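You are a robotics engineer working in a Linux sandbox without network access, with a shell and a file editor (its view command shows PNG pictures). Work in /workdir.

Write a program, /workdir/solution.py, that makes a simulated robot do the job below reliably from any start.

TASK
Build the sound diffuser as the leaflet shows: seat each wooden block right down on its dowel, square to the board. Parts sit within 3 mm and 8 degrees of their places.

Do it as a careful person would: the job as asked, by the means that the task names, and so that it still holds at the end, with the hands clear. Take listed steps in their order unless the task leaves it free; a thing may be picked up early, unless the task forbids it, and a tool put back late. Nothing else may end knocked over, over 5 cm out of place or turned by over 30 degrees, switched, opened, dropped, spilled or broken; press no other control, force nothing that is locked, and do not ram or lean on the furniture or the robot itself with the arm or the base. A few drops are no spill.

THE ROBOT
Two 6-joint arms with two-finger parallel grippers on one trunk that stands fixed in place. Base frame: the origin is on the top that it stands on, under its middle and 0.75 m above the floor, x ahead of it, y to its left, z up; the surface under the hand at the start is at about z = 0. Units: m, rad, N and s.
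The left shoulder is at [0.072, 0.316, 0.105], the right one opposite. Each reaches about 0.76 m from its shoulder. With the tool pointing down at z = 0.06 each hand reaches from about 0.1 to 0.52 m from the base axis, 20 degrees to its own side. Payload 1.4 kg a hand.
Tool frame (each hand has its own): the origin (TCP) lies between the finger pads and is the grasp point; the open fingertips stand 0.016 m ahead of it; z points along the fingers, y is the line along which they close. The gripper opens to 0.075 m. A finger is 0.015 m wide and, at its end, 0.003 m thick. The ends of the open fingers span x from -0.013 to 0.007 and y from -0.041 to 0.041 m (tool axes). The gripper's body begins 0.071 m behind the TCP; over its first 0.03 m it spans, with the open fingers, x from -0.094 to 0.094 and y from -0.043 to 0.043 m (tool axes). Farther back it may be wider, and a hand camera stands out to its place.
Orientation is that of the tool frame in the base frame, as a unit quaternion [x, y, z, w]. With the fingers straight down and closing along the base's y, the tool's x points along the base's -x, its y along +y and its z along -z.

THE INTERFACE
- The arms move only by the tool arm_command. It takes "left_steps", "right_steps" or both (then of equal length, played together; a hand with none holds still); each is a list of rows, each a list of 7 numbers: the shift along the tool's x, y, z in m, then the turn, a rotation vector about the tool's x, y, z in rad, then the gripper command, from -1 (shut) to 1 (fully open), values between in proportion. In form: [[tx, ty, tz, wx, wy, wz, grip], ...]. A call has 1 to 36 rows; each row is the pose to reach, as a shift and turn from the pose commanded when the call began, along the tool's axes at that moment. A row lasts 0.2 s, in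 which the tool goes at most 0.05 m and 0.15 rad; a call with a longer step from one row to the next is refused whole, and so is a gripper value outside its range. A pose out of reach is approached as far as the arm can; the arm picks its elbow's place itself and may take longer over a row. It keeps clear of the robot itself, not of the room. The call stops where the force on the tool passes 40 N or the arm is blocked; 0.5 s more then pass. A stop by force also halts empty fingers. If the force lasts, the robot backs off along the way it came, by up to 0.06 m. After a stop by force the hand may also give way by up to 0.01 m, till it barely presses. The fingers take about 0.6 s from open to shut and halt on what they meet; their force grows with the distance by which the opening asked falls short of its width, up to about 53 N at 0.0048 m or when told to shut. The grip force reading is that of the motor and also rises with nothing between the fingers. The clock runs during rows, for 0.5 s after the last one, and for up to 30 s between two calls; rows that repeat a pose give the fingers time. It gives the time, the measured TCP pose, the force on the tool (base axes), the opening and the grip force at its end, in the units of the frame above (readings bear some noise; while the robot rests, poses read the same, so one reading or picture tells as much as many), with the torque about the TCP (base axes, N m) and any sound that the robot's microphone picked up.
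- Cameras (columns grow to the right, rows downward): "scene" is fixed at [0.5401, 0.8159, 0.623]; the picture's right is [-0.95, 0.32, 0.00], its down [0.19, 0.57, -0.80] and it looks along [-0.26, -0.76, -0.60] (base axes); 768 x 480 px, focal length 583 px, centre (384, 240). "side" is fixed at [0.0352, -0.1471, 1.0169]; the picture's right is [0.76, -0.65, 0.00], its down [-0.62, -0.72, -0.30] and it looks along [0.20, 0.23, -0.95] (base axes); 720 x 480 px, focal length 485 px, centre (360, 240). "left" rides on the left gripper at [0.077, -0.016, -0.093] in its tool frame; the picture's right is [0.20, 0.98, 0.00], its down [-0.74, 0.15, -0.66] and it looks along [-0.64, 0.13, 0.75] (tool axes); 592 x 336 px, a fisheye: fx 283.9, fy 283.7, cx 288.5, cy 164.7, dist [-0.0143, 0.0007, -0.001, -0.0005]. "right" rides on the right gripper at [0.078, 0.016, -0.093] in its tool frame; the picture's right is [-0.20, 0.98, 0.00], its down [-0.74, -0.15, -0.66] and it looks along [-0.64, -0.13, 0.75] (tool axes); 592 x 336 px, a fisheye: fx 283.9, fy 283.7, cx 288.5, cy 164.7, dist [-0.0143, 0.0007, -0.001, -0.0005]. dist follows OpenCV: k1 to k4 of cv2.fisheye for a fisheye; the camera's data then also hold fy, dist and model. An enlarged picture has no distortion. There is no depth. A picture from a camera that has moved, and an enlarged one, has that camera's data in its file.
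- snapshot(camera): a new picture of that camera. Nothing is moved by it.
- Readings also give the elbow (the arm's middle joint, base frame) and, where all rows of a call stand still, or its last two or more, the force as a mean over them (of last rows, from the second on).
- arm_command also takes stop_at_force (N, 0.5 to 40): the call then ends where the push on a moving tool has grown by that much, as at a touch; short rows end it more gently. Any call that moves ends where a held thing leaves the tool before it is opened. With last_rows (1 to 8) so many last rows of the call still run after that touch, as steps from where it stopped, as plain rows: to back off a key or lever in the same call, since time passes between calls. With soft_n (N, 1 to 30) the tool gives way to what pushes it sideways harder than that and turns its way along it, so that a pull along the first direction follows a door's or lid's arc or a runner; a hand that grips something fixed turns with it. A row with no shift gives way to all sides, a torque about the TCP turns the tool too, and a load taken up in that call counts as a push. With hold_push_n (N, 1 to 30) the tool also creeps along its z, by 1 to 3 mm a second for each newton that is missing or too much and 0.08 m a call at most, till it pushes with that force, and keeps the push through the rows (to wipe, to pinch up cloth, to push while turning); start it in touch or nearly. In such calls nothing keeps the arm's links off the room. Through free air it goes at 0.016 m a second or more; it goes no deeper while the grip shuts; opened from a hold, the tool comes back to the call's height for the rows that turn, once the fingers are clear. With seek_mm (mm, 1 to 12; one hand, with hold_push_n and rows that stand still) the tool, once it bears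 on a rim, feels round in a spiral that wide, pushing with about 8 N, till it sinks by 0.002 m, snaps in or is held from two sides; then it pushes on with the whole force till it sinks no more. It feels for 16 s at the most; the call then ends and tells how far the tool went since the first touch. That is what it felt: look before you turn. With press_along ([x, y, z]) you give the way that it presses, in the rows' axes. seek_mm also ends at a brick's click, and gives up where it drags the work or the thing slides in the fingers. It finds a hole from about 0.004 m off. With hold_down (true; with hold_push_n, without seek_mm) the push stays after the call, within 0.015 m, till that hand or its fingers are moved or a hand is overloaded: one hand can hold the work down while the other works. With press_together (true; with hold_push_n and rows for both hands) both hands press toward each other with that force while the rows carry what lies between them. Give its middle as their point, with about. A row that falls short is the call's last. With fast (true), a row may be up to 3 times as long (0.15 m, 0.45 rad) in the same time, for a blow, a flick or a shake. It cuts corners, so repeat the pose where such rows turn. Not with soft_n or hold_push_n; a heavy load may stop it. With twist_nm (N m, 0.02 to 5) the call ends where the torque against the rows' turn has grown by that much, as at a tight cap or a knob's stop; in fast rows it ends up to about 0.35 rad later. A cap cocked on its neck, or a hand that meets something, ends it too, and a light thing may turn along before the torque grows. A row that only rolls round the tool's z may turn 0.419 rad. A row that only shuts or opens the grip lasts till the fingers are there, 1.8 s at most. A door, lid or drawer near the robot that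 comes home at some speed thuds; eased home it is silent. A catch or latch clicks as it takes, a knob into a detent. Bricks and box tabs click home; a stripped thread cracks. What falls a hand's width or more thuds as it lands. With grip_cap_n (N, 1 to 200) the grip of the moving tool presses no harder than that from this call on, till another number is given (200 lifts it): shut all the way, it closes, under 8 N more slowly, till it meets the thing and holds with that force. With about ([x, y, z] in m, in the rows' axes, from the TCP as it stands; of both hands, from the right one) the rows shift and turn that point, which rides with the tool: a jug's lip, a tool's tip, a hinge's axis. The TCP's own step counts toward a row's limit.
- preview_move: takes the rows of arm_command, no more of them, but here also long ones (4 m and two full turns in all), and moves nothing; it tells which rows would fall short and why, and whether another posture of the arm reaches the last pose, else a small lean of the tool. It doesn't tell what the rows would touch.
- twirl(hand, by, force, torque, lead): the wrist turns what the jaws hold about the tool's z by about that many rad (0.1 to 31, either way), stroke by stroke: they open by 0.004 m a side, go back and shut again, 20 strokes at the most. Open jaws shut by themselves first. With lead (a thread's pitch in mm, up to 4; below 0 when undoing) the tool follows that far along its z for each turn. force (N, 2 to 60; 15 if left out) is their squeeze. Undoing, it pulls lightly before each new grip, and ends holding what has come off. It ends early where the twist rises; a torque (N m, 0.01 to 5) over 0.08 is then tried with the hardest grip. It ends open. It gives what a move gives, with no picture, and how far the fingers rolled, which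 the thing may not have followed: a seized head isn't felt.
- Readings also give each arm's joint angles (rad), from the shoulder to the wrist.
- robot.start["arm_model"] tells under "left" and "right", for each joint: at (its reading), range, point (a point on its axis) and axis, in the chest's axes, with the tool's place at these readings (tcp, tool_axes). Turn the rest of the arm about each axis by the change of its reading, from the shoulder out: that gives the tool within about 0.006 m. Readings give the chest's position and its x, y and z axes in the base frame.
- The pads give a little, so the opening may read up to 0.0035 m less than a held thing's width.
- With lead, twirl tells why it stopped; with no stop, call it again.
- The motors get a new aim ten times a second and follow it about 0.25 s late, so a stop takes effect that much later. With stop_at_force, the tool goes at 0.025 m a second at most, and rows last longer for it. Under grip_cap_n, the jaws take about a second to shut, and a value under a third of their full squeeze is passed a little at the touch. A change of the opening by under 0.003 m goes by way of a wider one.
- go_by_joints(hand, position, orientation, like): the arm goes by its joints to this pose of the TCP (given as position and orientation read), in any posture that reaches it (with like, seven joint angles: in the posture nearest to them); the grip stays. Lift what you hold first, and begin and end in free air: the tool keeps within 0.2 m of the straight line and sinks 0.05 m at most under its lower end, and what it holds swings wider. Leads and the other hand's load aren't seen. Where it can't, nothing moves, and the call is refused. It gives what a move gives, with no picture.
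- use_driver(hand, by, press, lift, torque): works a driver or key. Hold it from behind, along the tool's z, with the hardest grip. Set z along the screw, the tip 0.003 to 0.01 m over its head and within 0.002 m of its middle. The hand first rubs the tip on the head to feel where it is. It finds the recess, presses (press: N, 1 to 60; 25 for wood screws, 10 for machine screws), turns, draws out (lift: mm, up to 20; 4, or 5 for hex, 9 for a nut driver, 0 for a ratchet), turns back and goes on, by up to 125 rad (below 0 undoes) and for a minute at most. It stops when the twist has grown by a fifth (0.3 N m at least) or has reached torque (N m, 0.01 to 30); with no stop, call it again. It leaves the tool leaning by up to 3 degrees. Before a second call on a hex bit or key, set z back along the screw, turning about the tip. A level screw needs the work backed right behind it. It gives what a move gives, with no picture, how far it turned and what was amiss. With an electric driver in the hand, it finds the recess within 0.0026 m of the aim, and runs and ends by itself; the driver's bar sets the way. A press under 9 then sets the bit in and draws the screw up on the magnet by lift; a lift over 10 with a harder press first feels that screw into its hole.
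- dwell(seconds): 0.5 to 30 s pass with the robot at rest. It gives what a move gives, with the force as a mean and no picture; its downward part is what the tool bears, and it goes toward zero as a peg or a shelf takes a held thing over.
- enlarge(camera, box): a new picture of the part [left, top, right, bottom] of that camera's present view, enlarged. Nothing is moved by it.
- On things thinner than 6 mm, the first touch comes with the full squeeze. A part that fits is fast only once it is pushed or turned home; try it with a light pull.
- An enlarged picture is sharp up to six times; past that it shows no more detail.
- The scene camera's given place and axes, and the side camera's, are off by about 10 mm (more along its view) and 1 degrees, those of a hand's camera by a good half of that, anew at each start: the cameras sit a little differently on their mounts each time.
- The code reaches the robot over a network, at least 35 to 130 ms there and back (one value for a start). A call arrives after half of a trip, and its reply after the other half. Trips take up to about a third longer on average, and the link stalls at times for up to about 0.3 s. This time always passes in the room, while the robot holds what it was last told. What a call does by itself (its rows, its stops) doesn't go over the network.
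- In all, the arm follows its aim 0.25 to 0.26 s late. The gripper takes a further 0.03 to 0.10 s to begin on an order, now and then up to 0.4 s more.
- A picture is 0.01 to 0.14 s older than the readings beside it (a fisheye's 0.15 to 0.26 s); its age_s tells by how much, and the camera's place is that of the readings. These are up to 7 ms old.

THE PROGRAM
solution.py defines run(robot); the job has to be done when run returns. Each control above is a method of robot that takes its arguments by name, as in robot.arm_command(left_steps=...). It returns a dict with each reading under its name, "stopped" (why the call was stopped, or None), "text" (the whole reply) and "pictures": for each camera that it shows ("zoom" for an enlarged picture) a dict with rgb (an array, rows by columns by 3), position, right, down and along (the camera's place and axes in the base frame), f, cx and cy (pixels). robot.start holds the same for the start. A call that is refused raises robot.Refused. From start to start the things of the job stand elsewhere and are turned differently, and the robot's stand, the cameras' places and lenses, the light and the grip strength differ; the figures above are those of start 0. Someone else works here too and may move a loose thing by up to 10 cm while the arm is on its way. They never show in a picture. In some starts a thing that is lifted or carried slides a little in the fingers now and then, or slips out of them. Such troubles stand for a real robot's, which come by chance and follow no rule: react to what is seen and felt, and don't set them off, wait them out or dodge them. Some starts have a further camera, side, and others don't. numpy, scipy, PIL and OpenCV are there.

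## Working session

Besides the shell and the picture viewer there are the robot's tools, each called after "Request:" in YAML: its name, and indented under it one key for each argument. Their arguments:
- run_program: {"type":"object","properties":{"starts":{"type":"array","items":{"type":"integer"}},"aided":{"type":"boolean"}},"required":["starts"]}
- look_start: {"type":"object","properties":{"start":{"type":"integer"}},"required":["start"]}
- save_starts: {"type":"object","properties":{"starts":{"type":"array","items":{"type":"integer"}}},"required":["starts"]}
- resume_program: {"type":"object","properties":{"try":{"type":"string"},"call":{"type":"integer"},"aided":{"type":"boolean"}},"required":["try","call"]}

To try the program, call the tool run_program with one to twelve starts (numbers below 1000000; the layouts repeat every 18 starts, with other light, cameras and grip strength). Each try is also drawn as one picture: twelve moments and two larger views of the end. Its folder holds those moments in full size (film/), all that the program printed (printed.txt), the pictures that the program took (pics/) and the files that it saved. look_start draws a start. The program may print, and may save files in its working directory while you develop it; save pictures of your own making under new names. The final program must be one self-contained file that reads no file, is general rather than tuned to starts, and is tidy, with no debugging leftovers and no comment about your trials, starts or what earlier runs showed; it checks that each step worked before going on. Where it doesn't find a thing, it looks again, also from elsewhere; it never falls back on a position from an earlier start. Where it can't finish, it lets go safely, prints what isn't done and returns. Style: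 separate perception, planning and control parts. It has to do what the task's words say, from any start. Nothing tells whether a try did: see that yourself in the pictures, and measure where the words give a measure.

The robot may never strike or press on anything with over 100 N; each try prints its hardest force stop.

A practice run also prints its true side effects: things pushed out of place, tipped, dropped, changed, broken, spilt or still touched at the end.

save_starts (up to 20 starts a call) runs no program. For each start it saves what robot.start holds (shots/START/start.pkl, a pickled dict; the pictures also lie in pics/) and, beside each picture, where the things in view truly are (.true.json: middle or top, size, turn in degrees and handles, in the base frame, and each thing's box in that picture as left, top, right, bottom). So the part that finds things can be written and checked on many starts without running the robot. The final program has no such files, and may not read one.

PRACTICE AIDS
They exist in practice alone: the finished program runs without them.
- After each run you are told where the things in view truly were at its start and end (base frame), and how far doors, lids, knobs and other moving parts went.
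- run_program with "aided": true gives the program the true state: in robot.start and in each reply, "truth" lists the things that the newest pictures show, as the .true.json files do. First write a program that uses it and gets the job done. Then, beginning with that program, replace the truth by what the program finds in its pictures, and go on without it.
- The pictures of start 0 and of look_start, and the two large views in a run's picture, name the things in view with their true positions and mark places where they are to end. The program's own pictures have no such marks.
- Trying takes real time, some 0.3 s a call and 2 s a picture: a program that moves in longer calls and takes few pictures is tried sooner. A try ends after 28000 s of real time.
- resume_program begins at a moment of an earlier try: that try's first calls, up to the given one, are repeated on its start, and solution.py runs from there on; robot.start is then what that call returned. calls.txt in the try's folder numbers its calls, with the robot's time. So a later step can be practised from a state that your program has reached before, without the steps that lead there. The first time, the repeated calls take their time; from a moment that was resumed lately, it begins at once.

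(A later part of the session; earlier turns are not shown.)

Request:
run_program:
  starts: [120,121,122,123,124,125,126,127,128,129,130,131]

```text
start 120: the program ran to its end; ended at 702 s after 435 calls; force stops 0; side effects: none; picture: runs/037_start120/film.png
truly, at the start (base frame, m): short wooden block middle [0.1, -0.086, 0.015], turned 93.0 degrees; short wooden block middle [0.193, 0.324, 0.015], turned -63.0 degrees; short wooden block middle [0.168, 0.143, 0.015], turned -45.0 degrees; medium wooden block middle [0.351, -0.075, 0.028], turned -90.0 degrees; medium wooden block middle [0.334, 0.305, 0.028], turned 96.0 degrees; medium wooden block middle [0.453, -0.188, 0.028], turned -49.0 degrees; long wooden block middle [0.171, 0.0, 0.04], turned -92.0 degrees; long wooden block middle [0.41, 0.28, 0.04], turned -121.0 degrees; long wooden block middle [0.323, -0.204, 0.04], turned 15.0 degrees; long wooden block middle [0.335, 0.234, 0.04], turned -67.0 degrees; longest wooden block middle [0.569, 0.285, 0.053], turned -51.0 degrees; longest wooden block middle [0.399, 0.388, 0.053], turned 140.0 degrees; longest wooden block middle [0.428, -0.089, 0.053], turned 60.0 degrees; body sleeve middle [0.45, -0.295, 0.032], turned -90.0 degrees; head grille middle [0.41, -0.385, 0.035], turned -90.0 degrees; trim ring middle [0.31, -0.295, 0.005], turned -90.0 degrees
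truly, at the end (base frame, m): short wooden block middle [0.391, 0.101, 0.033], turned -90.0 degrees; short wooden block middle [0.349, 0.059, 0.033], turned -90.0 degrees; short wooden block middle [0.308, 0.142, 0.033], turned 0.0 degrees; medium wooden block middle [0.432, 0.101, 0.046], turned -90.0 degrees; medium wooden block middle [0.349, 0.142, 0.046], turned -1.0 degrees; medium wooden block middle [0.308, 0.018, 0.046], turned 180.0 degrees; long wooden block middle [0.391, 0.059, 0.058], turned 0.0 degrees; long wooden block middle [0.308, 0.101, 0.058], turned 179.0 degrees; long wooden block middle [0.349, 0.018, 0.058], turned 0.0 degrees; long wooden block middle [0.432, 0.142, 0.058], turned 180.0 degrees; longest wooden block middle [0.432, 0.059, 0.071], turned -90.0 degrees; longest wooden block middle [0.349, 0.101, 0.071], turned 89.0 degrees; longest wooden block middle [0.391, 0.018, 0.071], turned 90.0 degrees; microphone chassis on its stand middle [0.38, -0.52, 0.056], turned -90.0 degrees; transformer can middle [0.28, -0.385, 0.015], turned -90.0 degrees; red tape gun middle [0.164, 0.754, 0.029], turned 10.0 degrees
the short block is not where it was
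All thirteen blocks are seated.

start 121: the program ran to its end; ended at 707 s after 428 calls; force stops 0; side effects: none; picture: runs/037_start121/film.png
truly, at the start (base frame, m): short wooden block middle [0.071, -0.161, 0.015], turned 160.0 degrees; short wooden block middle [0.063, 0.145, 0.015], turned -89.0 degrees; short wooden block middle [0.156, 0.113, 0.015], turned -121.0 degrees; medium wooden block middle [0.277, -0.121, 0.028], turned -118.0 degrees; medium wooden block middle [0.263, 0.248, 0.028], turned -86.0 degrees; medium wooden block middle [0.388, -0.193, 0.028], turned -82.0 degrees; long wooden block middle [0.156, -0.143, 0.04], turned 15.0 degrees; long wooden block middle [0.347, 0.206, 0.04], turned -90.0 degrees; long wooden block middle [0.259, -0.252, 0.04], turned -15.0 degrees; long wooden block middle [0.268, 0.186, 0.04], turned -89.0 degrees; longest wooden block middle [0.435, 0.256, 0.053], turned -93.0 degrees; longest wooden block middle [0.305, 0.337, 0.053], turned 177.0 degrees; longest wooden block middle [0.394, -0.129, 0.053], turned -74.0 degrees; body sleeve middle [0.4, -0.345, 0.032], turned -90.0 degrees; head grille middle [0.36, -0.435, 0.035], turned -90.0 degrees; trim ring middle [0.26, -0.345, 0.005], turned -90.0 degrees
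truly, at the end (base frame, m): short wooden block middle [0.341, 0.051, 0.033], turned -90.0 degrees; short wooden block middle [0.258, 0.092, 0.033], turned 180.0 degrees; short wooden block middle [0.299, 0.009, 0.033], turned 0.0 degrees; medium wooden block middle [0.382, 0.051, 0.046], turned 0.0 degrees; medium wooden block middle [0.299, 0.092, 0.046], turned -1.0 degrees; medium wooden block middle [0.258, -0.032, 0.046], turned 0.0 degrees; long wooden block middle [0.341, 0.009, 0.058], turned 0.0 degrees; long wooden block middle [0.299, -0.032, 0.058], turned -90.0 degrees; long wooden block middle [0.258, 0.051, 0.058], turned -90.0 degrees; long wooden block middle [0.382, 0.092, 0.058], turned 180.0 degrees; longest wooden block middle [0.341, -0.032, 0.071], turned 180.0 degrees; longest wooden block middle [0.299, 0.051, 0.071], turned 180.0 degrees; longest wooden block middle [0.382, 0.009, 0.071], turned -90.0 degrees; microphone chassis on its stand middle [0.33, -0.57, 0.056], turned -90.0 degrees; transformer can middle [0.23, -0.435, 0.015], turned -90.0 degrees; address label middle [0.335, 0.76, 0.075], turned -90.0 degrees
there is no free way for the left arm
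there is no free way for the right arm
All thirteen blocks are seated.

start 122: the program ran to its end; ended at 1548 s after 856 calls; force stops 2, the hardest at 196 N; side effects: none; picture: runs/037_start122/film.png
truly, at the start (base frame, m): short wooden block middle [0.17, -0.216, 0.015], turned 89.0 degrees; short wooden block middle [0.175, 0.266, 0.015], turned -76.0 degrees; short wooden block middle [0.243, 0.267, 0.015], turned -96.0 degrees; medium wooden block middle [0.294, -0.102, 0.028], turned -114.0 degrees; medium wooden block middle [0.334, 0.431, 0.028], turned -58.0 degrees; medium wooden block middle [0.297, -0.191, 0.028], turned -21.0 degrees; long wooden block middle [0.227, -0.089, 0.04], turned 71.0 degrees; long wooden block middle [0.473, 0.235, 0.04], turned -87.0 degrees; long wooden block middle [0.405, -0.074, 0.04], turned -119.0 degrees; long wooden block middle [0.337, 0.263, 0.04], turned -115.0 degrees; longest wooden block middle [0.476, 0.3, 0.053], turned -66.0 degrees; longest wooden block middle [0.396, 0.363, 0.053], turned -73.0 degrees; longest wooden block middle [0.472, -0.1, 0.053], turned 90.0 degrees; body sleeve middle [0.45, -0.295, 0.032], turned -90.0 degrees; head grille middle [0.41, -0.385, 0.035], turned -90.0 degrees; trim ring middle [0.31, -0.295, 0.005], turned -90.0 degrees
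truly, at the end (base frame, m): short wooden block middle [0.307, 0.143, 0.033], turned 0.0 degrees; short wooden block middle [0.39, 0.101, 0.033], turned -90.0 degrees; short wooden block middle [0.348, 0.06, 0.033], turned -90.0 degrees; medium wooden block middle [0.348, 0.143, 0.046], turned -91.0 degrees; medium wooden block middle [0.431, 0.101, 0.046], turned -88.0 degrees; medium wooden block middle [0.307, 0.018, 0.046], turned 0.0 degrees; long wooden block middle [0.431, 0.143, 0.058], turned 90.0 degrees; long wooden block middle [0.307, 0.101, 0.058], turned 0.0 degrees; long wooden block middle [0.348, 0.018, 0.058], turned -90.0 degrees; long wooden block middle [0.39, 0.06, 0.058], turned 0.0 degrees; longest wooden block middle [0.348, 0.101, 0.071], turned -90.0 degrees; longest wooden block middle [0.431, 0.06, 0.071], turned -90.0 degrees; longest wooden block middle [0.39, 0.018, 0.071], turned 91.0 degrees; microphone chassis on its stand middle [0.38, -0.52, 0.056], turned -90.0 degrees; transformer can middle [0.28, -0.385, 0.015], turned -90.0 degrees; head grille middle [0.41, -0.385, 0.035], turned -90.0 degrees
the right hand met something: stopped in row 3 (right hand): the force on the tool passed its limit at 40 N (the readings are from after the stop); the commanded pose is now the measured one
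the long block left the left hand
the long block left the left hand
the longest block left the right hand
All thirteen blocks are seated.

start 123: the program ran to its end; ended at 694 s after 411 calls; force stops 0; side effects: none; picture: runs/037_start123/film.png
truly, at the start (base frame, m): short wooden block middle [0.242, -0.391, 0.015], turned -155.0 degrees; short wooden block middle [0.128, 0.088, 0.015], turned -49.0 degrees; short wooden block middle [0.286, 0.055, 0.015], turned -107.0 degrees; medium wooden block middle [0.296, -0.282, 0.028], turned -86.0 degrees; medium wooden block middle [0.319, 0.257, 0.028], turned -59.0 degrees; medium wooden block middle [0.35, -0.422, 0.028], turned -70.0 degrees; long wooden block middle [0.206, -0.232, 0.04], turned 13.0 degrees; long wooden block middle [0.403, 0.067, 0.04], turned -93.0 degrees; long wooden block middle [0.335, -0.352, 0.04], turned -74.0 degrees; long wooden block middle [0.199, -0.024, 0.04], turned -107.0 degrees; longest wooden block middle [0.493, 0.083, 0.053], turned 71.0 degrees; longest wooden block middle [0.422, 0.165, 0.053], turned -118.0 degrees; longest wooden block middle [0.414, -0.287, 0.053], turned 42.0 degrees; diffuser back board middle [0.37, -0.12, 0.017], turned -90.0 degrees; body sleeve middle [0.45, -0.495, 0.032], turned -90.0 degrees; trim ring middle [0.31, -0.495, 0.005], turned -90.0 degrees
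truly, at the end (base frame, m): short wooden block middle [0.349, -0.141, 0.033], turned -180.0 degrees; short wooden block middle [0.308, -0.058, 0.033], turned 90.0 degrees; short wooden block middle [0.391, -0.099, 0.033], turned 0.0 degrees; medium wooden block middle [0.432, -0.099, 0.046], turned -180.0 degrees; medium wooden block middle [0.349, -0.058, 0.046], turned -91.0 degrees; medium wooden block middle [0.308, -0.182, 0.046], turned 0.0 degrees; long wooden block middle [0.308, -0.099, 0.058], turned -90.0 degrees; long wooden block middle [0.432, -0.058, 0.058], turned -90.0 degrees; long wooden block middle [0.349, -0.182, 0.058], turned -90.0 degrees; long wooden block middle [0.391, -0.141, 0.058], turned -180.0 degrees; longest wooden block middle [0.349, -0.099, 0.071], turned 0.0 degrees; longest wooden block middle [0.391, -0.182, 0.071], turned -180.0 degrees; longest wooden block middle [0.432, -0.141, 0.071], turned 0.0 degrees; transformer can middle [0.28, -0.585, 0.015], turned -90.0 degrees; trim ring middle [0.31, -0.495, 0.005], turned -90.0 degrees; head grille middle [0.41, -0.585, 0.035], turned -90.0 degrees
truly, parts that move: brown carton right top flap turns from 90 (shut) to 0 (open) degrees: -0 at the start, -0 to -0 on the way, -0 at the end
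All thirteen blocks are seated.

start 124: the program ran to its end; ended at 708 s after 431 calls; force stops 0; side effects: none; picture: runs/037_start124/film.png
truly, at the start (base frame, m): short wooden block middle [0.252, -0.205, 0.015], turned -65.0 degrees; short wooden block middle [0.17, 0.212, 0.015], turned -67.0 degrees; short wooden block middle [0.244, 0.303, 0.015], turned -105.0 degrees; medium wooden block middle [0.358, -0.102, 0.028], turned -110.0 degrees; medium wooden block middle [0.317, 0.382, 0.028], turned 149.0 degrees; medium wooden block middle [0.434, -0.165, 0.028], turned 170.0 degrees; long wooden block middle [0.168, 0.012, 0.04], turned 102.0 degrees; long wooden block middle [0.404, 0.261, 0.04], turned -111.0 degrees; long wooden block middle [0.259, -0.122, 0.04], turned -100.0 degrees; long wooden block middle [0.32, 0.26, 0.04], turned -62.0 degrees; longest wooden block middle [0.482, 0.256, 0.053], turned 53.0 degrees; longest wooden block middle [0.467, 0.329, 0.053], turned -66.0 degrees; longest wooden block middle [0.428, -0.075, 0.053], turned -100.0 degrees; body sleeve middle [0.45, -0.295, 0.032], turned -90.0 degrees; head grille middle [0.41, -0.385, 0.035], turned -90.0 degrees; trim ring middle [0.31, -0.295, 0.005], turned -90.0 degrees
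truly, at the end (base frame, m): short wooden block middle [0.349, 0.059, 0.033], turned 90.0 degrees; short wooden block middle [0.391, 0.101, 0.033], turned 180.0 degrees; short wooden block middle [0.308, 0.142, 0.033], turned 0.0 degrees; medium wooden block middle [0.432, 0.101, 0.046], turned -90.0 degrees; medium wooden block middle [0.349, 0.143, 0.046], turned 90.0 degrees; medium wooden block middle [0.308, 0.018, 0.046], turned 90.0 degrees; long wooden block middle [0.432, 0.142, 0.058], turned 90.0 degrees; long wooden block middle [0.349, 0.018, 0.058], turned -90.0 degrees; long wooden block middle [0.308, 0.101, 0.058], turned 0.0 degrees; long wooden block middle [0.391, 0.059, 0.058], turned -90.0 degrees; longest wooden block middle [0.432, 0.059, 0.071], turned 91.0 degrees; longest wooden block middle [0.349, 0.101, 0.071], turned -91.0 degrees; longest wooden block middle [0.391, 0.018, 0.071], turned -90.0 degrees; microphone chassis on its stand middle [0.38, -0.52, 0.056], turned -90.0 degrees; transformer can middle [0.28, -0.385, 0.015], turned -90.0 degrees; head grille middle [0.41, -0.385, 0.035], turned -90.0 degrees
All thirteen blocks are seated.

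start 125: the program ran to its end; ended at 756 s after 442 calls; force stops 0; side effects: none; picture: runs/037_start125/film.png
truly, at the start (base frame, m): short wooden block middle [0.35, -0.249, 0.015], turned -86.0 degrees; short wooden block middle [0.262, 0.264, 0.015], turned -44.0 degrees; short wooden block middle [0.159, 0.119, 0.015], turned -112.0 degrees; medium wooden block middle [0.231, -0.188, 0.028], turned -70.0 degrees; medium wooden block middle [0.329, 0.255, 0.028], turned -85.0 degrees; medium wooden block middle [0.449, -0.313, 0.028], turned -73.0 degrees; long wooden block middle [0.137, -0.03, 0.04], turned -95.0 degrees; long wooden block middle [0.424, 0.15, 0.04], turned -75.0 degrees; long wooden block middle [0.28, -0.264, 0.04], turned 87.0 degrees; long wooden block middle [0.351, 0.141, 0.04], turned -77.0 degrees; longest wooden block middle [0.495, 0.195, 0.053], turned -102.0 degrees; longest wooden block middle [0.426, 0.216, 0.053], turned -66.0 degrees; longest wooden block middle [0.414, -0.209, 0.053], turned -60.0 degrees; body sleeve middle [0.45, -0.395, 0.032], turned -90.0 degrees; trim ring middle [0.31, -0.395, 0.005], turned -90.0 degrees; head grille middle [0.41, -0.485, 0.035], turned -90.0 degrees
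truly, at the end (base frame, m): short wooden block middle [0.391, 0.001, 0.033], turned 0.0 degrees; short wooden block middle [0.308, 0.042, 0.033], turned 178.0 degrees; short wooden block middle [0.349, -0.041, 0.033], turned -90.0 degrees; medium wooden block middle [0.308, -0.083, 0.046], turned -179.0 degrees; medium wooden block middle [0.349, 0.042, 0.046], turned -89.0 degrees; medium wooden block middle [0.432, 0.001, 0.046], turned -90.0 degrees; long wooden block middle [0.391, -0.041, 0.058], turned 180.0 degrees; long wooden block middle [0.308, 0.001, 0.058], turned 0.0 degrees; long wooden block middle [0.349, -0.082, 0.058], turned 0.0 degrees; long wooden block middle [0.432, 0.042, 0.058], turned 180.0 degrees; longest wooden block middle [0.432, -0.041, 0.071], turned -91.0 degrees; longest wooden block middle [0.349, 0.001, 0.071], turned -90.0 degrees; longest wooden block middle [0.391, -0.082, 0.071], turned -90.0 degrees; transformer can middle [0.28, -0.485, 0.015], turned -90.0 degrees; red tape gun middle [0.164, 0.654, 0.029], turned 10.0 degrees; address label middle [0.385, 0.71, 0.075], turned -90.0 degrees
All thirteen blocks are seated.

start 126: the program ran to its end; ended at 751 s after 464 calls; force stops 0; side effects: none; picture: runs/037_start126/film.png
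truly, at the start (base frame, m): short wooden block middle [0.13, -0.08, 0.015], turned 28.0 degrees; short wooden block middle [0.15, 0.382, 0.015], turned -58.0 degrees; short wooden block middle [0.231, 0.303, 0.015], turned -74.0 degrees; medium wooden block middle [0.285, 0.007, 0.028], turned -66.0 degrees; medium wooden block middle [0.231, 0.416, 0.028], turned -122.0 degrees; medium wooden block middle [0.338, -0.084, 0.028], turned -79.0 degrees; long wooden block middle [0.158, 0.217, 0.04], turned -13.0 degrees; long wooden block middle [0.45, 0.333, 0.04], turned -109.0 degrees; long wooden block middle [0.272, -0.085, 0.04], turned -51.0 degrees; long wooden block middle [0.356, 0.326, 0.04], turned -102.0 degrees; longest wooden block middle [0.524, 0.417, 0.053], turned -109.0 degrees; longest wooden block middle [0.456, 0.438, 0.053], turned -109.0 degrees; longest wooden block middle [0.401, 0.017, 0.053], turned -98.0 degrees; head grille middle [0.41, -0.285, 0.035], turned -90.0 degrees; body sleeve middle [0.45, -0.195, 0.032], turned -90.0 degrees; transformer can middle [0.28, -0.285, 0.015], turned -90.0 degrees
truly, at the end (base frame, m): short wooden block middle [0.349, 0.159, 0.033], turned 90.0 degrees; short wooden block middle [0.308, 0.242, 0.033], turned 180.0 degrees; short wooden block middle [0.391, 0.201, 0.033], turned 0.0 degrees; medium wooden block middle [0.349, 0.242, 0.046], turned -89.0 degrees; medium wooden block middle [0.308, 0.118, 0.046], turned 180.0 degrees; medium wooden block middle [0.432, 0.201, 0.046], turned -90.0 degrees; long wooden block middle [0.391, 0.159, 0.058], turned 0.0 degrees; long wooden block middle [0.349, 0.118, 0.058], turned -90.0 degrees; long wooden block middle [0.432, 0.242, 0.058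], turned -90.0 degrees; long wooden block middle [0.308, 0.201, 0.058], turned -180.0 degrees; longest wooden block middle [0.349, 0.201, 0.071], turned -90.0 degrees; longest wooden block middle [0.391, 0.118, 0.071], turned -90.0 degrees; longest wooden block middle [0.433, 0.159, 0.071], turned -90.0 degrees; microphone chassis on its stand middle [0.38, -0.42, 0.056], turned -90.0 degrees; transformer can middle [0.28, -0.285, 0.015], turned -90.0 degrees; head grille middle [0.41, -0.285, 0.035], turned -90.0 degrees
there is no free way for the left arm
the left hand did not get to the short block: out of reach
there is no free way for the left arm
there is no free way for the left arm
the longest block left the left hand
All thirteen blocks are seated.

start 127: the program ran to its end; ended at 725 s after 411 calls; force stops 0; side effects: none; picture: runs/037_start127/film.png
truly, at the start (base frame, m): short wooden block middle [0.208, -0.322, 0.015], turned -128.0 degrees; short wooden block middle [0.209, 0.255, 0.015], turned -115.0 degrees; short wooden block middle [0.189, 0.085, 0.015], turned -117.0 degrees; medium wooden block middle [0.293, -0.161, 0.028], turned -59.0 degrees; medium wooden block middle [0.333, 0.246, 0.028], turned 90.0 degrees; medium wooden block middle [0.387, -0.241, 0.028], turned -116.0 degrees; long wooden block middle [0.223, -0.159, 0.04], turned -105.0 degrees; long wooden block middle [0.458, 0.128, 0.04], turned -124.0 degrees; long wooden block middle [0.363, -0.325, 0.04], turned -31.0 degrees; long wooden block middle [0.324, 0.184, 0.04], turned -95.0 degrees; longest wooden block middle [0.529, 0.191, 0.053], turned -103.0 degrees; longest wooden block middle [0.421, 0.242, 0.053], turned -85.0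 degrees; longest wooden block middle [0.458, -0.161, 0.053], turned -34.0 degrees; body sleeve middle [0.45, -0.395, 0.032], turned -90.0 degrees; trim ring middle [0.31, -0.395, 0.005], turned -90.0 degrees; head grille middle [0.41, -0.485, 0.035], turned -90.0 degrees
truly, at the end (base frame, m): short wooden block middle [0.391, 0.001, 0.033], turned 180.0 degrees; short wooden block middle [0.349, -0.041, 0.033], turned -90.0 degrees; short wooden block middle [0.308, 0.042, 0.033], turned -90.0 degrees; medium wooden block middle [0.349, 0.042, 0.046], turned -90.0 degrees; medium wooden block middle [0.432, 0.001, 0.046], turned 0.0 degrees; medium wooden block middle [0.308, -0.082, 0.046], turned 180.0 degrees; long wooden block middle [0.349, -0.082, 0.058], turned 180.0 degrees; long wooden block middle [0.432, 0.042, 0.058], turned 180.0 degrees; long wooden block middle [0.391, -0.041, 0.058], turned -90.0 degrees; long wooden block middle [0.308, 0.001, 0.058], turned -90.0 degrees; longest wooden block middle [0.349, 0.001, 0.071], turned -90.0 degrees; longest wooden block middle [0.432, -0.041, 0.071], turned -90.0 degrees; longest wooden block middle [0.391, -0.082, 0.071], turned 89.0 degrees; transformer can middle [0.28, -0.485, 0.015], turned -90.0 degrees; red tape gun middle [0.164, 0.654, 0.029], turned 10.0 degrees; address label middle [0.385, 0.71, 0.075], turned -90.0 degrees
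All thirteen blocks are seated.

start 128: the program ran to its end; ended at 703 s after 433 calls; force stops 0; side effects: none; picture: runs/037_start128/film.png
truly, at the start (base frame, m): short wooden block middle [0.217, -0.221, 0.015], turned 116.0 degrees; short wooden block middle [0.169, 0.149, 0.015], turned -89.0 degrees; short wooden block middle [0.236, 0.155, 0.015], turned -106.0 degrees; medium wooden block middle [0.399, -0.214, 0.028], turned -115.0 degrees; medium wooden block middle [0.337, 0.262, 0.028], turned 78.0 degrees; medium wooden block middle [0.449, -0.326, 0.028], turned -101.0 degrees; long wooden block middle [0.174, -0.11, 0.04], turned 23.0 degrees; long wooden block middle [0.455, 0.121, 0.04], turned -117.0 degrees; long wooden block middle [0.338, -0.295, 0.04], turned -34.0 degrees; long wooden block middle [0.343, 0.179, 0.04], turned -76.0 degrees; longest wooden block middle [0.518, 0.21, 0.053], turned -69.0 degrees; longest wooden block middle [0.409, 0.26, 0.053], turned -60.0 degrees; longest wooden block middle [0.468, -0.225, 0.053], turned -177.0 degrees; body sleeve middle [0.45, -0.395, 0.032], turned -90.0 degrees; trim ring middle [0.31, -0.395, 0.005], turned -90.0 degrees; head grille middle [0.41, -0.485, 0.035], turned -90.0 degrees
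truly, at the end (base frame, m): short wooden block middle [0.308, 0.042, 0.033], turned 90.0 degrees; short wooden block middle [0.391, 0.001, 0.033], turned -90.0 degrees; short wooden block middle [0.349, -0.041, 0.033], turned -90.0 degrees; medium wooden block middle [0.432, 0.001, 0.046], turned -90.0 degrees; medium wooden block middle [0.349, 0.042, 0.046], turned 90.0 degrees; medium wooden block middle [0.308, -0.082, 0.046], turned -180.0 degrees; long wooden block middle [0.391, -0.041, 0.058], turned 0.0 degrees; long wooden block middle [0.432, 0.042, 0.058], turned 180.0 degrees; long wooden block middle [0.349, -0.082, 0.058], turned -90.0 degrees; long wooden block middle [0.308, 0.001, 0.058], turned -90.0 degrees; longest wooden block middle [0.432, -0.041, 0.071], turned -91.0 degrees; longest wooden block middle [0.349, 0.001, 0.071], turned -89.0 degrees; longest wooden block middle [0.391, -0.082, 0.071], turned -180.0 degrees; transformer can middle [0.28, -0.485, 0.015], turned -90.0 degrees; red tape gun middle [0.164, 0.654, 0.029], turned 10.0 degrees; address label middle [0.385, 0.71, 0.075], turned -90.0 degrees
All thirteen blocks are seated.

start 129: the program ran to its end; ended at 710 s after 428 calls; force stops 0; side effects: none; picture: runs/037_start129/film.png
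truly, at the start (base frame, m): short wooden block middle [0.093, -0.067, 0.015], turned 169.0 degrees; short wooden block middle [0.163, 0.278, 0.015], turned -161.0 degrees; short wooden block middle [0.203, 0.142, 0.015], turned -59.0 degrees; medium wooden block middle [0.329, -0.123, 0.028], turned 9.0 degrees; medium wooden block middle [0.294, 0.433, 0.028], turned -36.0 degrees; medium wooden block middle [0.437, -0.192, 0.028], turned -30.0 degrees; long wooden block middle [0.128, 0.069, 0.04], turned -67.0 degrees; long wooden block middle [0.432, 0.261, 0.04], turned -96.0 degrees; long wooden block middle [0.363, -0.205, 0.04], turned -53.0 degrees; long wooden block middle [0.327, 0.277, 0.04], turned -107.0 degrees; longest wooden block middle [0.523, 0.308, 0.053], turned -45.0 degrees; longest wooden block middle [0.433, 0.359, 0.053], turned -60.0 degrees; longest wooden block middle [0.45, -0.084, 0.053], turned 20.0 degrees; body sleeve middle [0.45, -0.295, 0.032], turned -90.0 degrees; head grille middle [0.41, -0.385, 0.035], turned -90.0 degrees; trim ring middle [0.31, -0.295, 0.005], turned -90.0 degrees
truly, at the end (base frame, m): short wooden block middle [0.308, 0.142, 0.033], turned 180.0 degrees; short wooden block middle [0.391, 0.101, 0.033], turned -90.0 degrees; short wooden block middle [0.349, 0.059, 0.033], turned -90.0 degrees; medium wooden block middle [0.432, 0.101, 0.046], turned 90.0 degrees; medium wooden block middle [0.349, 0.142, 0.046], turned -90.0 degrees; medium wooden block middle [0.308, 0.018, 0.046], turned 0.0 degrees; long wooden block middle [0.432, 0.142, 0.058], turned -90.0 degrees; long wooden block middle [0.391, 0.059, 0.058], turned -90.0 degrees; long wooden block middle [0.349, 0.018, 0.058],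 turned -89.0 degrees; long wooden block middle [0.308, 0.101, 0.058], turned -180.0 degrees; longest wooden block middle [0.433, 0.059, 0.071], turned -90.0 degrees; longest wooden block middle [0.349, 0.101, 0.071], turned -91.0 degrees; longest wooden block middle [0.391, 0.018, 0.071], turned 91.0 degrees; microphone chassis on its stand middle [0.38, -0.52, 0.056], turned -90.0 degrees; transformer can middle [0.28, -0.385, 0.015], turned -90.0 degrees; red tape gun middle [0.164, 0.754, 0.029], turned 10.0 degrees
the short block is not where it was
All thirteen blocks are seated.

start 130: the program ran to its end; ended at 723 s after 423 calls; force stops 0; side effects: none; picture: runs/037_start130/film.png
truly, at the start (base frame, m): short wooden block middle [0.081, -0.089, 0.015], turned 59.0 degrees; short wooden block middle [0.225, 0.313, 0.015], turned -103.0 degrees; short wooden block middle [0.159, 0.213, 0.015], turned -93.0 degrees; medium wooden block middle [0.324, -0.084, 0.028], turned -107.0 degrees; medium wooden block middle [0.406, 0.422, 0.028], turned -44.0 degrees; medium wooden block middle [0.394, -0.169, 0.028], turned -106.0 degrees; long wooden block middle [0.183, -0.04, 0.04], turned 28.0 degrees; long wooden block middle [0.415, 0.238, 0.04], turned -97.0 degrees; long wooden block middle [0.323, -0.219, 0.04], turned -116.0 degrees; long wooden block middle [0.225, 0.164, 0.04], turned -116.0 degrees; longest wooden block middle [0.493, 0.257, 0.053], turned -87.0 degrees; longest wooden block middle [0.342, 0.351, 0.053], turned -65.0 degrees; longest wooden block middle [0.424, -0.095, 0.053], turned -71.0 degrees; body sleeve middle [0.45, -0.295, 0.032], turned -90.0 degrees; head grille middle [0.41, -0.385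, 0.035], turned -90.0 degrees; trim ring middle [0.31, -0.295, 0.005], turned -90.0 degrees
truly, at the end (base frame, m): short wooden block middle [0.349, 0.059, 0.033], turned 0.0 degrees; short wooden block middle [0.308, 0.142, 0.033], turned 0.0 degrees; short wooden block middle [0.391, 0.1, 0.033], turned 0.0 degrees; medium wooden block middle [0.349, 0.142, 0.046], turned 0.0 degrees; medium wooden block middle [0.432, 0.101, 0.046], turned 0.0 degrees; medium wooden block middle [0.308, 0.017, 0.046], turned -180.0 degrees; long wooden block middle [0.391, 0.059, 0.058], turned 180.0 degrees; long wooden block middle [0.432, 0.142, 0.058], turned 180.0 degrees; long wooden block middle [0.349, 0.018, 0.058], turned 180.0 degrees; long wooden block middle [0.308, 0.101, 0.058], turned 0.0 degrees; longest wooden block middle [0.349, 0.101, 0.071], turned -90.0 degrees; longest wooden block middle [0.432, 0.059, 0.071], turned -91.0 degrees; longest wooden block middle [0.391, 0.018, 0.071], turned 0.0 degrees; microphone chassis on its stand middle [0.38, -0.52, 0.056], turned -90.0 degrees; transformer can middle [0.28, -0.385, 0.015], turned -90.0 degrees; head grille middle [0.41, -0.385, 0.035], turned -90.0 degrees
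All thirteen blocks are seated.

start 131: the program ran to its end; ended at 704 s after 402 calls; force stops 0; side effects: none; picture: runs/037_start131/film.png
truly, at the start (base frame, m): short wooden block middle [0.176, -0.185, 0.015], turned -52.0 degrees; short wooden block middle [0.164, 0.315, 0.015], turned -107.0 degrees; short wooden block middle [0.204, 0.177, 0.015], turned 177.0 degrees; medium wooden block middle [0.279, -0.068, 0.028], turned -50.0 degrees; medium wooden block middle [0.372, 0.312, 0.028], turned -91.0 degrees; medium wooden block middle [0.481, -0.204, 0.028], turned -100.0 degrees; long wooden block middle [0.139, -0.023, 0.04], turned 13.0 degrees; long wooden block middle [0.426, 0.222, 0.04], turned -67.0 degrees; long wooden block middle [0.287, -0.174, 0.04], turned 10.0 degrees; long wooden block middle [0.335, 0.22, 0.04], turned -72.0 degrees; longest wooden block middle [0.494, 0.24, 0.053], turned 71.0 degrees; longest wooden block middle [0.434, 0.339, 0.053], turned 176.0 degrees; longest wooden block middle [0.462, -0.068, 0.053], turned 13.0 degrees; body sleeve middle [0.45, -0.295, 0.032], turned -90.0 degrees; head grille middle [0.41, -0.385, 0.035], turned -90.0 degrees; trim ring middle [0.31, -0.295, 0.005], turned -90.0 degrees
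truly, at the end (base frame, m): short wooden block middle [0.349, 0.059, 0.033], turned -90.0 degrees; short wooden block middle [0.308, 0.142, 0.033], turned 89.0 degrees; short wooden block middle [0.391, 0.101, 0.033], turned 90.0 degrees; medium wooden block middle [0.432, 0.101, 0.046], turned 0.0 degrees; medium wooden block middle [0.349, 0.142, 0.046], turned -90.0 degrees; medium wooden block middle [0.308, 0.018, 0.046], turned -90.0 degrees; long wooden block middle [0.432, 0.142, 0.058], turned 1.0 degrees; long wooden block middle [0.391, 0.059, 0.058], turned -90.0 degrees; long wooden block middle [0.349, 0.018, 0.058], turned 0.0 degrees; long wooden block middle [0.308, 0.101, 0.058], turned -90.0 degrees; longest wooden block middle [0.349, 0.101, 0.071], turned 90.0 degrees; longest wooden block middle [0.432, 0.059, 0.071], turned 180.0 degrees; longest wooden block middle [0.391, 0.018, 0.071], turned 90.0 degrees; microphone chassis on its stand middle [0.38, -0.52, 0.056], turned -90.0 degrees; transformer can middle [0.28, -0.385, 0.015], turned -90.0 degrees; head grille middle [0.41, -0.385, 0.035], turned -90.0 degrees
All thirteen blocks are seated.
```

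```bash
cd /workdir && ls runs/037_start122 | head -20; ls runs/037_start122/pics | wc -l; cat runs/037_start122/printed.txt; grep -n -i "stop" runs/037_start122/calls.txt | grep -v stop_at_force | cut -c1-300 | head -20; head -c 1500 runs/037_start122/calls.txt
```

```text
calls.txt
film
film.png
pics
printed.txt
solution.py
498
the right hand met something: stopped in row 3 (right hand): the force on the tool passed its limit at 40 N (the readings are from after the stop); the commanded pose is now the measured one
the long block left the left hand
the long block left the left hand
the longest block left the right hand
All thirteen blocks are seated.
1 2.3 s arm_command
2 2.5 s preview_move
3 6.7 s arm_command
4 8.7 s arm_command
5 8.9 s preview_move
6 13.1 s arm_command
7 13.3 s enlarge
8 13.5 s enlarge
9 13.7 s enlarge
10 13.9 s enlarge
11 14.1 s enlarge
12 14.3 s enlarge
13 14.5 s preview_move
14 18.8 s arm_command
15 23.0 s arm_command
16 27.1 s arm_command
17 27.2 s snapshot
18 27.4 s preview_move
19 33.0 s arm_command
20 38.4 s arm_command
21 38.5 s snapshot
22 38.7 s preview_move
23 42.5 s arm_command
24 46.0 s arm_command
25 46.1 s snapshot
26 46.3 s preview_move
27 49.7 s arm_command
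28 53.2 s arm_command
29 53.3 s snapshot
30 53.5 s preview_move
31 57.5 s arm_command
32 57.7 s snapshot
33 57.9 s preview_move
34 61.6 s arm_command
35 65.1 s arm_command
36 65.3 s preview_move
37 69.9 s arm_command
38 74.4 s arm_command
39 78.8 s arm_command
40 78.9 s snapshot
41 79.2 s preview_move
42 85.0 s arm_command
43 85.1 s snapshot
44 85.3 s preview_move
45 90.6 s arm_command
46 90.7 s snapshot
47 90.9 s preview_move
48 96.0 s arm_command
49 100.8 s arm_command
50 105.7 s arm_command
51 105.8 s snapshot
52 106.0 s preview_move
53 108.2 s arm_command
54 108.4 s snapshot
55 108.6 s preview_move
56 112.6 s arm_command
57 116.5 s arm_command
58 146.6 s preview_move
59 150.9 s arm_command
60 155.1 s arm_command
61 155.3 s snapshot
62 157.3 s arm_command
63 157.5 s snapshot
64 159.9 s arm_command
65 160.0 s snapshot
66 161.4 s arm_command
67 162.9 s arm_command
68 163.1 s snapshot
69 165.2 s arm_command
70 165.5 s preview_move
71
```

View /workdir/runs/037_start122/film.png

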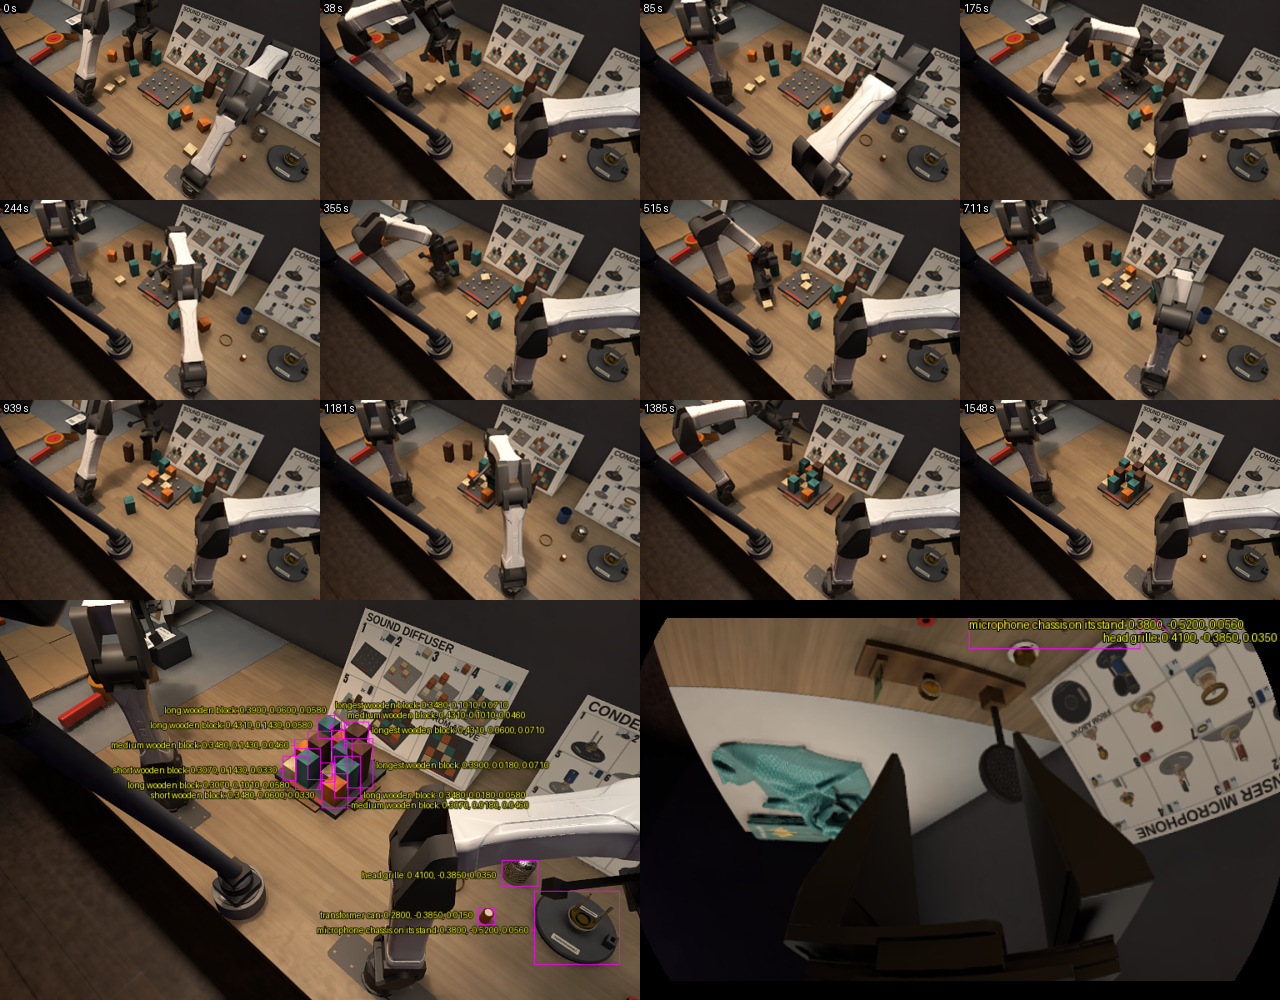

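```bash
cd /workdir && cat dev/debug.py; cat dev/replay.py; cat tmp/resume.py; cat dev/lib.py
```

```text
# ---------------------------------------------------------------- development hooks
import os, pickle, time, traceback
np.set_printoptions(precision=1, suppress=True, linewidth=220)
class D:
    out = None; n = 0; pics = 0; rec = []; job = None; dir = '.'; draw = True; t = 0; truth = None
def log(*a):
    print(f'[{D.n} {D.t:.0f}s]', *a, file=D.out, flush=True)
def mm(tw): return np.r_[tw[:3] * 1000, np.degrees(tw[3:])]
def overlay(view, edges, k=2):
    im = (255 * (view.rgb[..., ::-1] / 255) ** .6).astype(np.uint8)
    im[view.masked] = im[view.masked] * .75 + np.array([40, 0, 0])
    im = cv2.resize(im, None, fx=k, fy=k, interpolation=cv2.INTER_CUBIC)
    for px, ok in edges:
        for p, o in zip(px, ok):
            cv2.circle(im, tuple(np.rint(((p + .5) * k - .5) * 8).astype(int).tolist()), 9, (0, 255, 0) if o else (255, 0, 255), -1, cv2.LINE_AA, 3)
    return im
def marks(e):
    if not len(e.owner): return np.zeros((0, 2)), []
    e.search(3); _, g, w = e.misses(1.3)
    return e.seen()[1], (abs(g) < 1.3) & (w > 0)
def save(view, tag):
    if not D.draw: return
    room = D.job.room
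    es = getattr(view, 'marks', []) + ([marks(Edges(view, room.bodies()))] if room.board else [])
    im = overlay(view, es, 2 if view.fisheye is not None else 1.5)
    cv2.putText(im, tag, (5, 20), 0, .7, (0, 255, 255), 2)
    cv2.imwrite(f'{D.dir}/dbg/{tag}.jpg', im)
class Recorder:
    def __init__(s, robot): s.robot = robot; s.start = robot.start; s.Refused = robot.Refused
    def __getattr__(s, name):
        def call(**k):
            r = getattr(s.robot, name)(**k); D.n += 1; D.t = r.get('time', D.t); D.truth = r.get('truth', D.truth)
            D.rec.append((name, k, r)); watch()
            if name == 'preview_move' and 'short' in r['text']: log('   preview', r['text'][:260])
            for l in r.get('text', '').split('\n'):
                if 'leant' in l or name == 'arm_command' and 'would meet' in l: log('   ###', l[:200])
            if name == 'arm_command':
                h = 'left' if 'left_steps' in k else 'right'; rows = k[h + '_steps']
                o = {a: b for a, b in k.items() if 'steps' not in a}
                if r['stopped'] or VERBOSE:
                    log('   cmd', h[0], len(rows), mm(np.array(rows[-1][:6])), o, 'F', np.array(r[h + '_force']), 'w %.1f' % (1000 * r[h + '_grip_width']), r['stopped'] or '', *[l for l in r['text'].split('\n') if 'sound' in l.lower() or 'heard' in l.lower()])
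            return r
        return call
VERBOSE = False
def wrap(cls, name, after=None, before=None):
    f = getattr(cls, name)
    def g(self, *a, **k):
        c = before(self, *a, **k) if before else None
        r = f(self, *a, **k)
        if after: after(self, r, c, *a, **k)
        return r
    setattr(cls, name, g)
def where(b):
    p = inverse(D.job.room.board.pose) @ b.pose; f = carry(p, -UP * b.length / 2)
    c = min(CELLS, key=lambda c: norm(CELLS[c] - f[:2]))
    ang = np.degrees([p[0, 2], p[1, 2], off_square(yaw_of(p))])
    if norm(CELLS[c] - f[:2]) < .025: return f'{b.kind}@{c} {(f - [*CELLS[c], BOARD_TOP]) * 1000} {ang}'
    return f'{b.kind} {b.foot * 1000} {ang}'
def after_look(eyes, r, c, arm, *a, **k):
    save(D.view, f'{D.n:03d}')
    log('look', arm.side[0], 'ok' if r is not None else 'UNLOCATED', 'moved', mm(twist_between(c, arm.pose)), where(arm.held) if arm.held else '', 'lost:' + str([b.kind for b in eyes.room.blocks if b.lost]) if any(b.lost for b in eyes.room.blocks) else '')
def after_load(eyes, r, c, arm, view):
    b = arm.held
    m = view.masked; view.masked = c[1]
    view.marks = [marks(Edges(view, [b], eyes.room.bodies()))]; view.masked = m
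    log('   load', r, len(view.marks[0][1]), '%.2f' % np.mean(view.marks[0][1]) if len(view.marks[0][1]) else '', 'change', mm(twist_between(inverse(c[0]), inverse(arm.grip))), 'vs plan', mm(twist_between(inverse(D.move.grip), inverse(arm.grip))))
def keep_view(eyes, r, c, *a): D.view = r
def keep_job(job, r, c, *a): D.job = job
wrap(Job, '__init__', keep_job)
wrap(Eyes, 'hand_view', keep_view)
wrap(Eyes, 'look', after_look, lambda eyes, arm, *a, **k: arm.pose)
wrap(Eyes, 'measure_load', after_load, lambda eyes, arm, view: (arm.grip, view.masked.copy()))
def before_take(job, m):
    D.move = m; log('=== TAKE', m.arm.side, where(m.block), 'tilt %.0f' % np.degrees(np.arccos(-m.grip[2, 2])), '' if m.block.stands else 'FALLEN z %s goal z %s' % (m.block.pose[:3, 2].round(2).tolist(), m.goal[:3, 2].round(2).tolist()), 'to', m.cell or m.goal[:2, 3] * 1000, 'strain %.1f' % m.strain, 'heading %.0f' % np.degrees(yaw_of(m.goal @ m.grip @ frame(FINGERS_DOWN))))
wrap(Job, 'take', None, before_take)
wrap(Job, 'seat', lambda job, r, c, m: log('--- SEATED', where(m.block)), lambda job, m: log('--- seat', [x * 1000 for x in way_in(job.room, m.block, m.cell) or []]))
def after_in(eyes, r, c, fixed, hand):
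    for i, v in enumerate([v for _, v in fixed] + [v for _, _, v in hand]): save(v, f's{D.n:03d}_{i:02d}')
    room = eyes.room
    log('board', room.board.pose[:3, 3] * 1000, 'yaw %.2f' % np.degrees(yaw_of(room.board.pose)), 'blocks', len(room.blocks), 'missing', room.missing(), 'fixed', list(eyes.corrections))
    for arm in eyes.arms: log(arm.side, 'mount', (arm.mount - inverse(frame(Rotation.from_quat(D.start[arm.side + '_orientation']).as_matrix(), D.start[arm.side + '_position'])) @ View(arm.first_picture).given)[:3, 3] * 1000, 'joints', np.degrees(arm.calibration.causes[:10]), 'base', arm.calibration.causes[10:13] * 1000, 'tool', arm.calibration.causes[16:19] * 1000)
    h = (room.clutter.field <= 0).sum(2)[::-1, ::-1]
    im = cv2.cvtColor(cv2.resize((h * 16).clip(0, 255).astype(np.uint8), None, fx=8, fy=8, interpolation=cv2.INTER_NEAREST), cv2.COLOR_GRAY2BGR)
    for b in room.bodies():
        p = carry(b.pose, box_corners(b.half))[:, :2]
        cv2.polylines(im, [cv2.convexHull(np.column_stack([(WORK_AREA[3] - .005 - p[:, 1]) * 800, (WORK_AREA[1] - .005 - p[:, 0]) * 800]).astype(np.int32))], True, (0, 200, 0))
    cv2.imwrite(f'{D.dir}/dbg/clutter.jpg', im)
wrap(Eyes, 'take_in', after_in)
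def print(*a, **k):
    if 'file' in k: return __import__('builtins').print(*a, **k)
    log('!!!', *a); __import__('builtins').print(D.n, *a)
def watch():
    for t in D.truth or []:
        if 'centre' not in t: continue
        key = t['name']; c = np.array(t['centre']); known = D.places.setdefault(key, [])
        held = [a for a in D.job.arms if a.held is not None and norm(a.pose[:3, 3] - c) < .1] if D.job else []
        if 'wooden' in key and not held and all(norm(c - k) > .003 for k in known) and D.job and D.job.room.board and not any(norm(b.pose[:3, 3] - c) < .02 for b in (D.job.room.blocks if D.job else [])):
            known.append(c); log('   truth', key, c * 1000, 'yaw', t.get('yaw'), 'tilt', t.get('tilt'))
D.places = {}
_run = run
def run(robot):
    os.makedirs(D.dir + '/dbg', exist_ok=True); D.out = open(D.dir + '/log.txt', 'w'); D.start = robot.start
    t = time.time()
    try:
        _run(Recorder(robot))
    except Exception:
        log(traceback.format_exc()); print(traceback.format_exc()[-300:])
    finally:
        if D.job and D.job.room.board:
            for b in D.job.room.blocks: log('END', where(b), 'LOST' * b.lost)
        log('real time', round(time.time() - t), 'cpu', round(time.process_time()))
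        if D.dir == '.': pickle.dump((robot.start, D.rec), open('rec.pkl', 'wb'))
D.loads = []
def dump_load(eyes, arm, view):
    held = arm.held; board = eyes.room.board.pose
    truth = [t for t in D.truth or [] if t['name'].startswith(held.kind + ' wooden')]
    D.loads.append(dict(n=D.n, side=arm.side, kind=held.kind, mount=arm.mount, opening=arm.opening, first=arm.first_grip, grip=arm.grip, plan=D.move.grip, board=board, truth=truth, tone=eyes.tones[arm.side], fresh=D.fresh, blocks=[(b.kind, b.pose) for b in eyes.room.blocks]))
    D.fresh = False
def after_look2(eyes, r, c, arm, *a, **k):
    if D.loads and D.loads[-1]['n'] == D.n: D.loads[-1].update(pose=D.view.pose, after=arm.grip, located=r is not None)
def fresh(*a): D.fresh = True
wrap(Eyes, 'measure_load', None, dump_load); wrap(Eyes, 'look', after_look2); wrap(Job, 'take', None, fresh)
_run2 = run
def run(robot):
    try: _run2(robot)
    finally: pickle.dump(D.loads, open(D.dir + '/loads.pkl', 'wb'))

D.fallen = []
def slim(v):
    return dict(picture=v.picture, pose=v.pose, masked=np.packbits(v.masked), tone=v.tone)
_classify = classify
def classify(view, table):
    view.tone = table; _classify(view, table)
_find_strayed = find_strayed
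def find_strayed(views, kind, known, area):
    t = time.process_time(); b = _find_strayed(views, kind, known, area)
    log('find_strayed', kind, len(views), 'views', '%.0fs' % (time.process_time() - t), b and (b.pose[:3, 3] * 1000, b.pose[:3, 2].round(2).tolist(), 'rests', b.rests, [round(credit(v, b, known), 2) for v in views], [round(float(hole_evidence(v, b, known)), 2) for v in views]))
    pickle.dump(dict(views=[slim(v) for v in views], kind=kind, board=known[0].pose, blocks=[(k.kind, k.pose) for k in known[1:]], area=area, found=b and b.pose, truth=[x for x in D.truth or [] if x['name'].startswith(kind + ' w')]), open(f'{D.dir}/fallen{D.n:03d}.pkl', 'wb'))
    for i, v in enumerate(views):
        v.marks = [marks(Edges(v, [b], known))] if b else []
        save(v, f'f{D.n:03d}_{i}')
    return b
wrap(Job, 'inspect', lambda job, r, c: [log('INSPECTED', where(b)) for b in job.room.blocks if b in job.room.crooked()])
wrap(Job, 'sweep', None, lambda job: log('SWEEP', job.room.missing()))
wrap(Room, 'check_way_up', lambda room, r, c, v, b: log('   way up', b.kind, '%.2f' % b.way_up, 'FLIPPED') if c[:3, 2] @ b.pose[:3, 2] < 0 else None, lambda room, v, b: b.pose)

def before_push(job, m):
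    D.move = m; t = m.block.pose @ m.grip
    log('=== PUSH', m.arm.side, where(m.block), 'tool', t[:3, 3] * 1000, t[:3, 2].round(2).tolist(), 'by', (m.goal - m.block.pose)[:3, 3] * 1000, 'strain %.1f' % m.strain); print('PUSH', m.block.kind)
wrap(Job, 'push', None, before_push)
def after_pushing(ch, r, c, b, onward, without=None):
    if r is None and without is None:
        room = ch.room; log('NO PUSH', where(b))
        pickle.dump(dict(start=D.start, board=room.board.pose, blocks=[(b.kind, b.pose, b.cell) for b in room.blocks], free=room.clutter.free, field=room.clutter.field, causes=[a.calibration.causes for a in ch.arms]), open(f'{D.dir}/nopush.pkl', 'wb'))
wrap(Chooser, 'pushing', after_pushing)
# replay.py RUN [upto] : runs the present parts on the recorded replies (by call order), logs to tmp/replay
import sys, pickle, os, glob, resource
sys.path.insert(0, '/workdir/dev')
src = ''.join(open(f).read() for f in sorted(glob.glob('/workdir/parts/*.py'))) + open('/workdir/dev/debug.py').read() + (open(os.environ['EXTRA']).read() if 'EXTRA' in os.environ else '')
open('/workdir/tmp/_rep.py', 'w').write(src); os.environ.setdefault('OMP_NUM_THREADS', '1')
exec(compile(src, '/workdir/tmp/_rep.py', 'exec'))
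class End(BaseException): pass
class Replay:
    class Refused(Exception): pass
    def __init__(s, run, upto=10**9):
        s.start, s.rec = pickle.load(open(f'/workdir/runs/{run}/rec.pkl', 'rb')); s.n = 0; s.upto = upto
    def __getattr__(s, name):
        def call(**k):
            if s.n >= min(len(s.rec), s.upto): raise End
            nm, kk, r = s.rec[s.n]
            if nm != name: log('DIVERGED', s.n, nm, name); raise End
            s.n += 1
            return r
        return call
def replay(run_name, upto=10**9, draw=False):
    D.dir = '/workdir/tmp/replay/' + run_name; D.draw = draw; D.n = 0; D.rec = []
    try: run(Replay(run_name, upto))
    except End: pass
    return D.job
if __name__ == '__main__':
    replay(sys.argv[1], int(sys.argv[2]) if len(sys.argv) > 2 else 10**9, len(sys.argv) > 3)
    sys.stdout.write(f'calls {D.n} peak MB {resource.getrusage(resource.RUSAGE_SELF).ru_maxrss/1024}\n')

class Resumed:
    def __init__(s, robot, name, upto):
        s.robot, s.Refused, s.n, s.upto = robot, robot.Refused, 0, upto
        s.start, s.rec = pickle.load(open(f'/workdir/runs/{name}/rec.pkl', 'rb'))
    def __getattr__(s, name):
        def call(**k):
            if s.n >= s.upto: D.draw = True; return getattr(s.robot, name)(**k)
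            nm, _, r = s.rec[s.n]; s.n += 1
            assert nm == name, (s.n, nm, name)
            return r
        return call
_run3 = run
def run(robot):
    D.draw = False
    _run3(Resumed(robot, *(('034_start62', 651) if robot.start['time'] > 1000 else ('034_start63', 259))))
import glob,sys,pickle,json,os,time
_src=''.join(open(f).read() for f in sorted(glob.glob('/workdir/parts/*.py')))
open('/workdir/tmp/_all.py','w').write(_src)
exec(compile(_src,'/workdir/tmp/_all.py','exec'))
np.set_printoptions(precision=3,suppress=True,linewidth=200)
YB=[.18,-.02,-.02,.08,.08,.08,.08,.18,.13,.13,.08,.08,.08,.03,.08,-.12,.08,-.02]
def truth_of(n):
    i=n%18; seen={}
    for c in ['side','scene','left','right']:
        for t in json.load(open(f'/workdir/shots/{i}/pics/000_{c}.true.json'))['things']:
            if 'wooden' in t['name']: seen[tuple(t['centre'])]=t
    bl=[Block(t['name'].split()[0],upright([*t['centre'][:2],t['size'][2]/2],np.radians(t['yaw']))) for t in seen.values()]
    return Board(upright([.32 if i==13 else .37,YB[i],0])),bl
def draw(view,edges,k=1,gamma=.7):
    im=(255*(view.rgb[...,::-1]/255)**gamma).astype(np.uint8)
    im=cv2.resize(im,None,fx=k,fy=k,interpolation=cv2.INTER_CUBIC)
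    for e in (edges if isinstance(edges,list) else [edges]):
        if not len(e.owner): continue
        px=e.seen()[1]
        ok=np.ones(len(px),bool)
        if hasattr(e,'found'):
            _,g,w=e.misses(1.3); ok=(abs(g)<1.3)&(w>0)
        for p,o in zip(px,ok): cv2.circle(im,tuple(np.rint(((p+.5)*k-.5)*8).astype(int).tolist()),8,(0,255,0) if o else (255,0,255),-1,cv2.LINE_AA,3)
    return im
def sheet(ims,n,path='/workdir/tmp/a.png',size=None):
    h=max(i.shape[0] for i in ims); w=max(i.shape[1] for i in ims)
    out=np.zeros((-(-len(ims)//n)*h,n*w,3),np.uint8)
    for k,i in enumerate(ims): out[k//n*h:k//n*h+i.shape[0],k%n*w:k%n*w+i.shape[1]]=i
    if size: out=cv2.resize(out,None,fx=size,fy=size,interpolation=cv2.INTER_AREA)
    cv2.imwrite(path,out)
```

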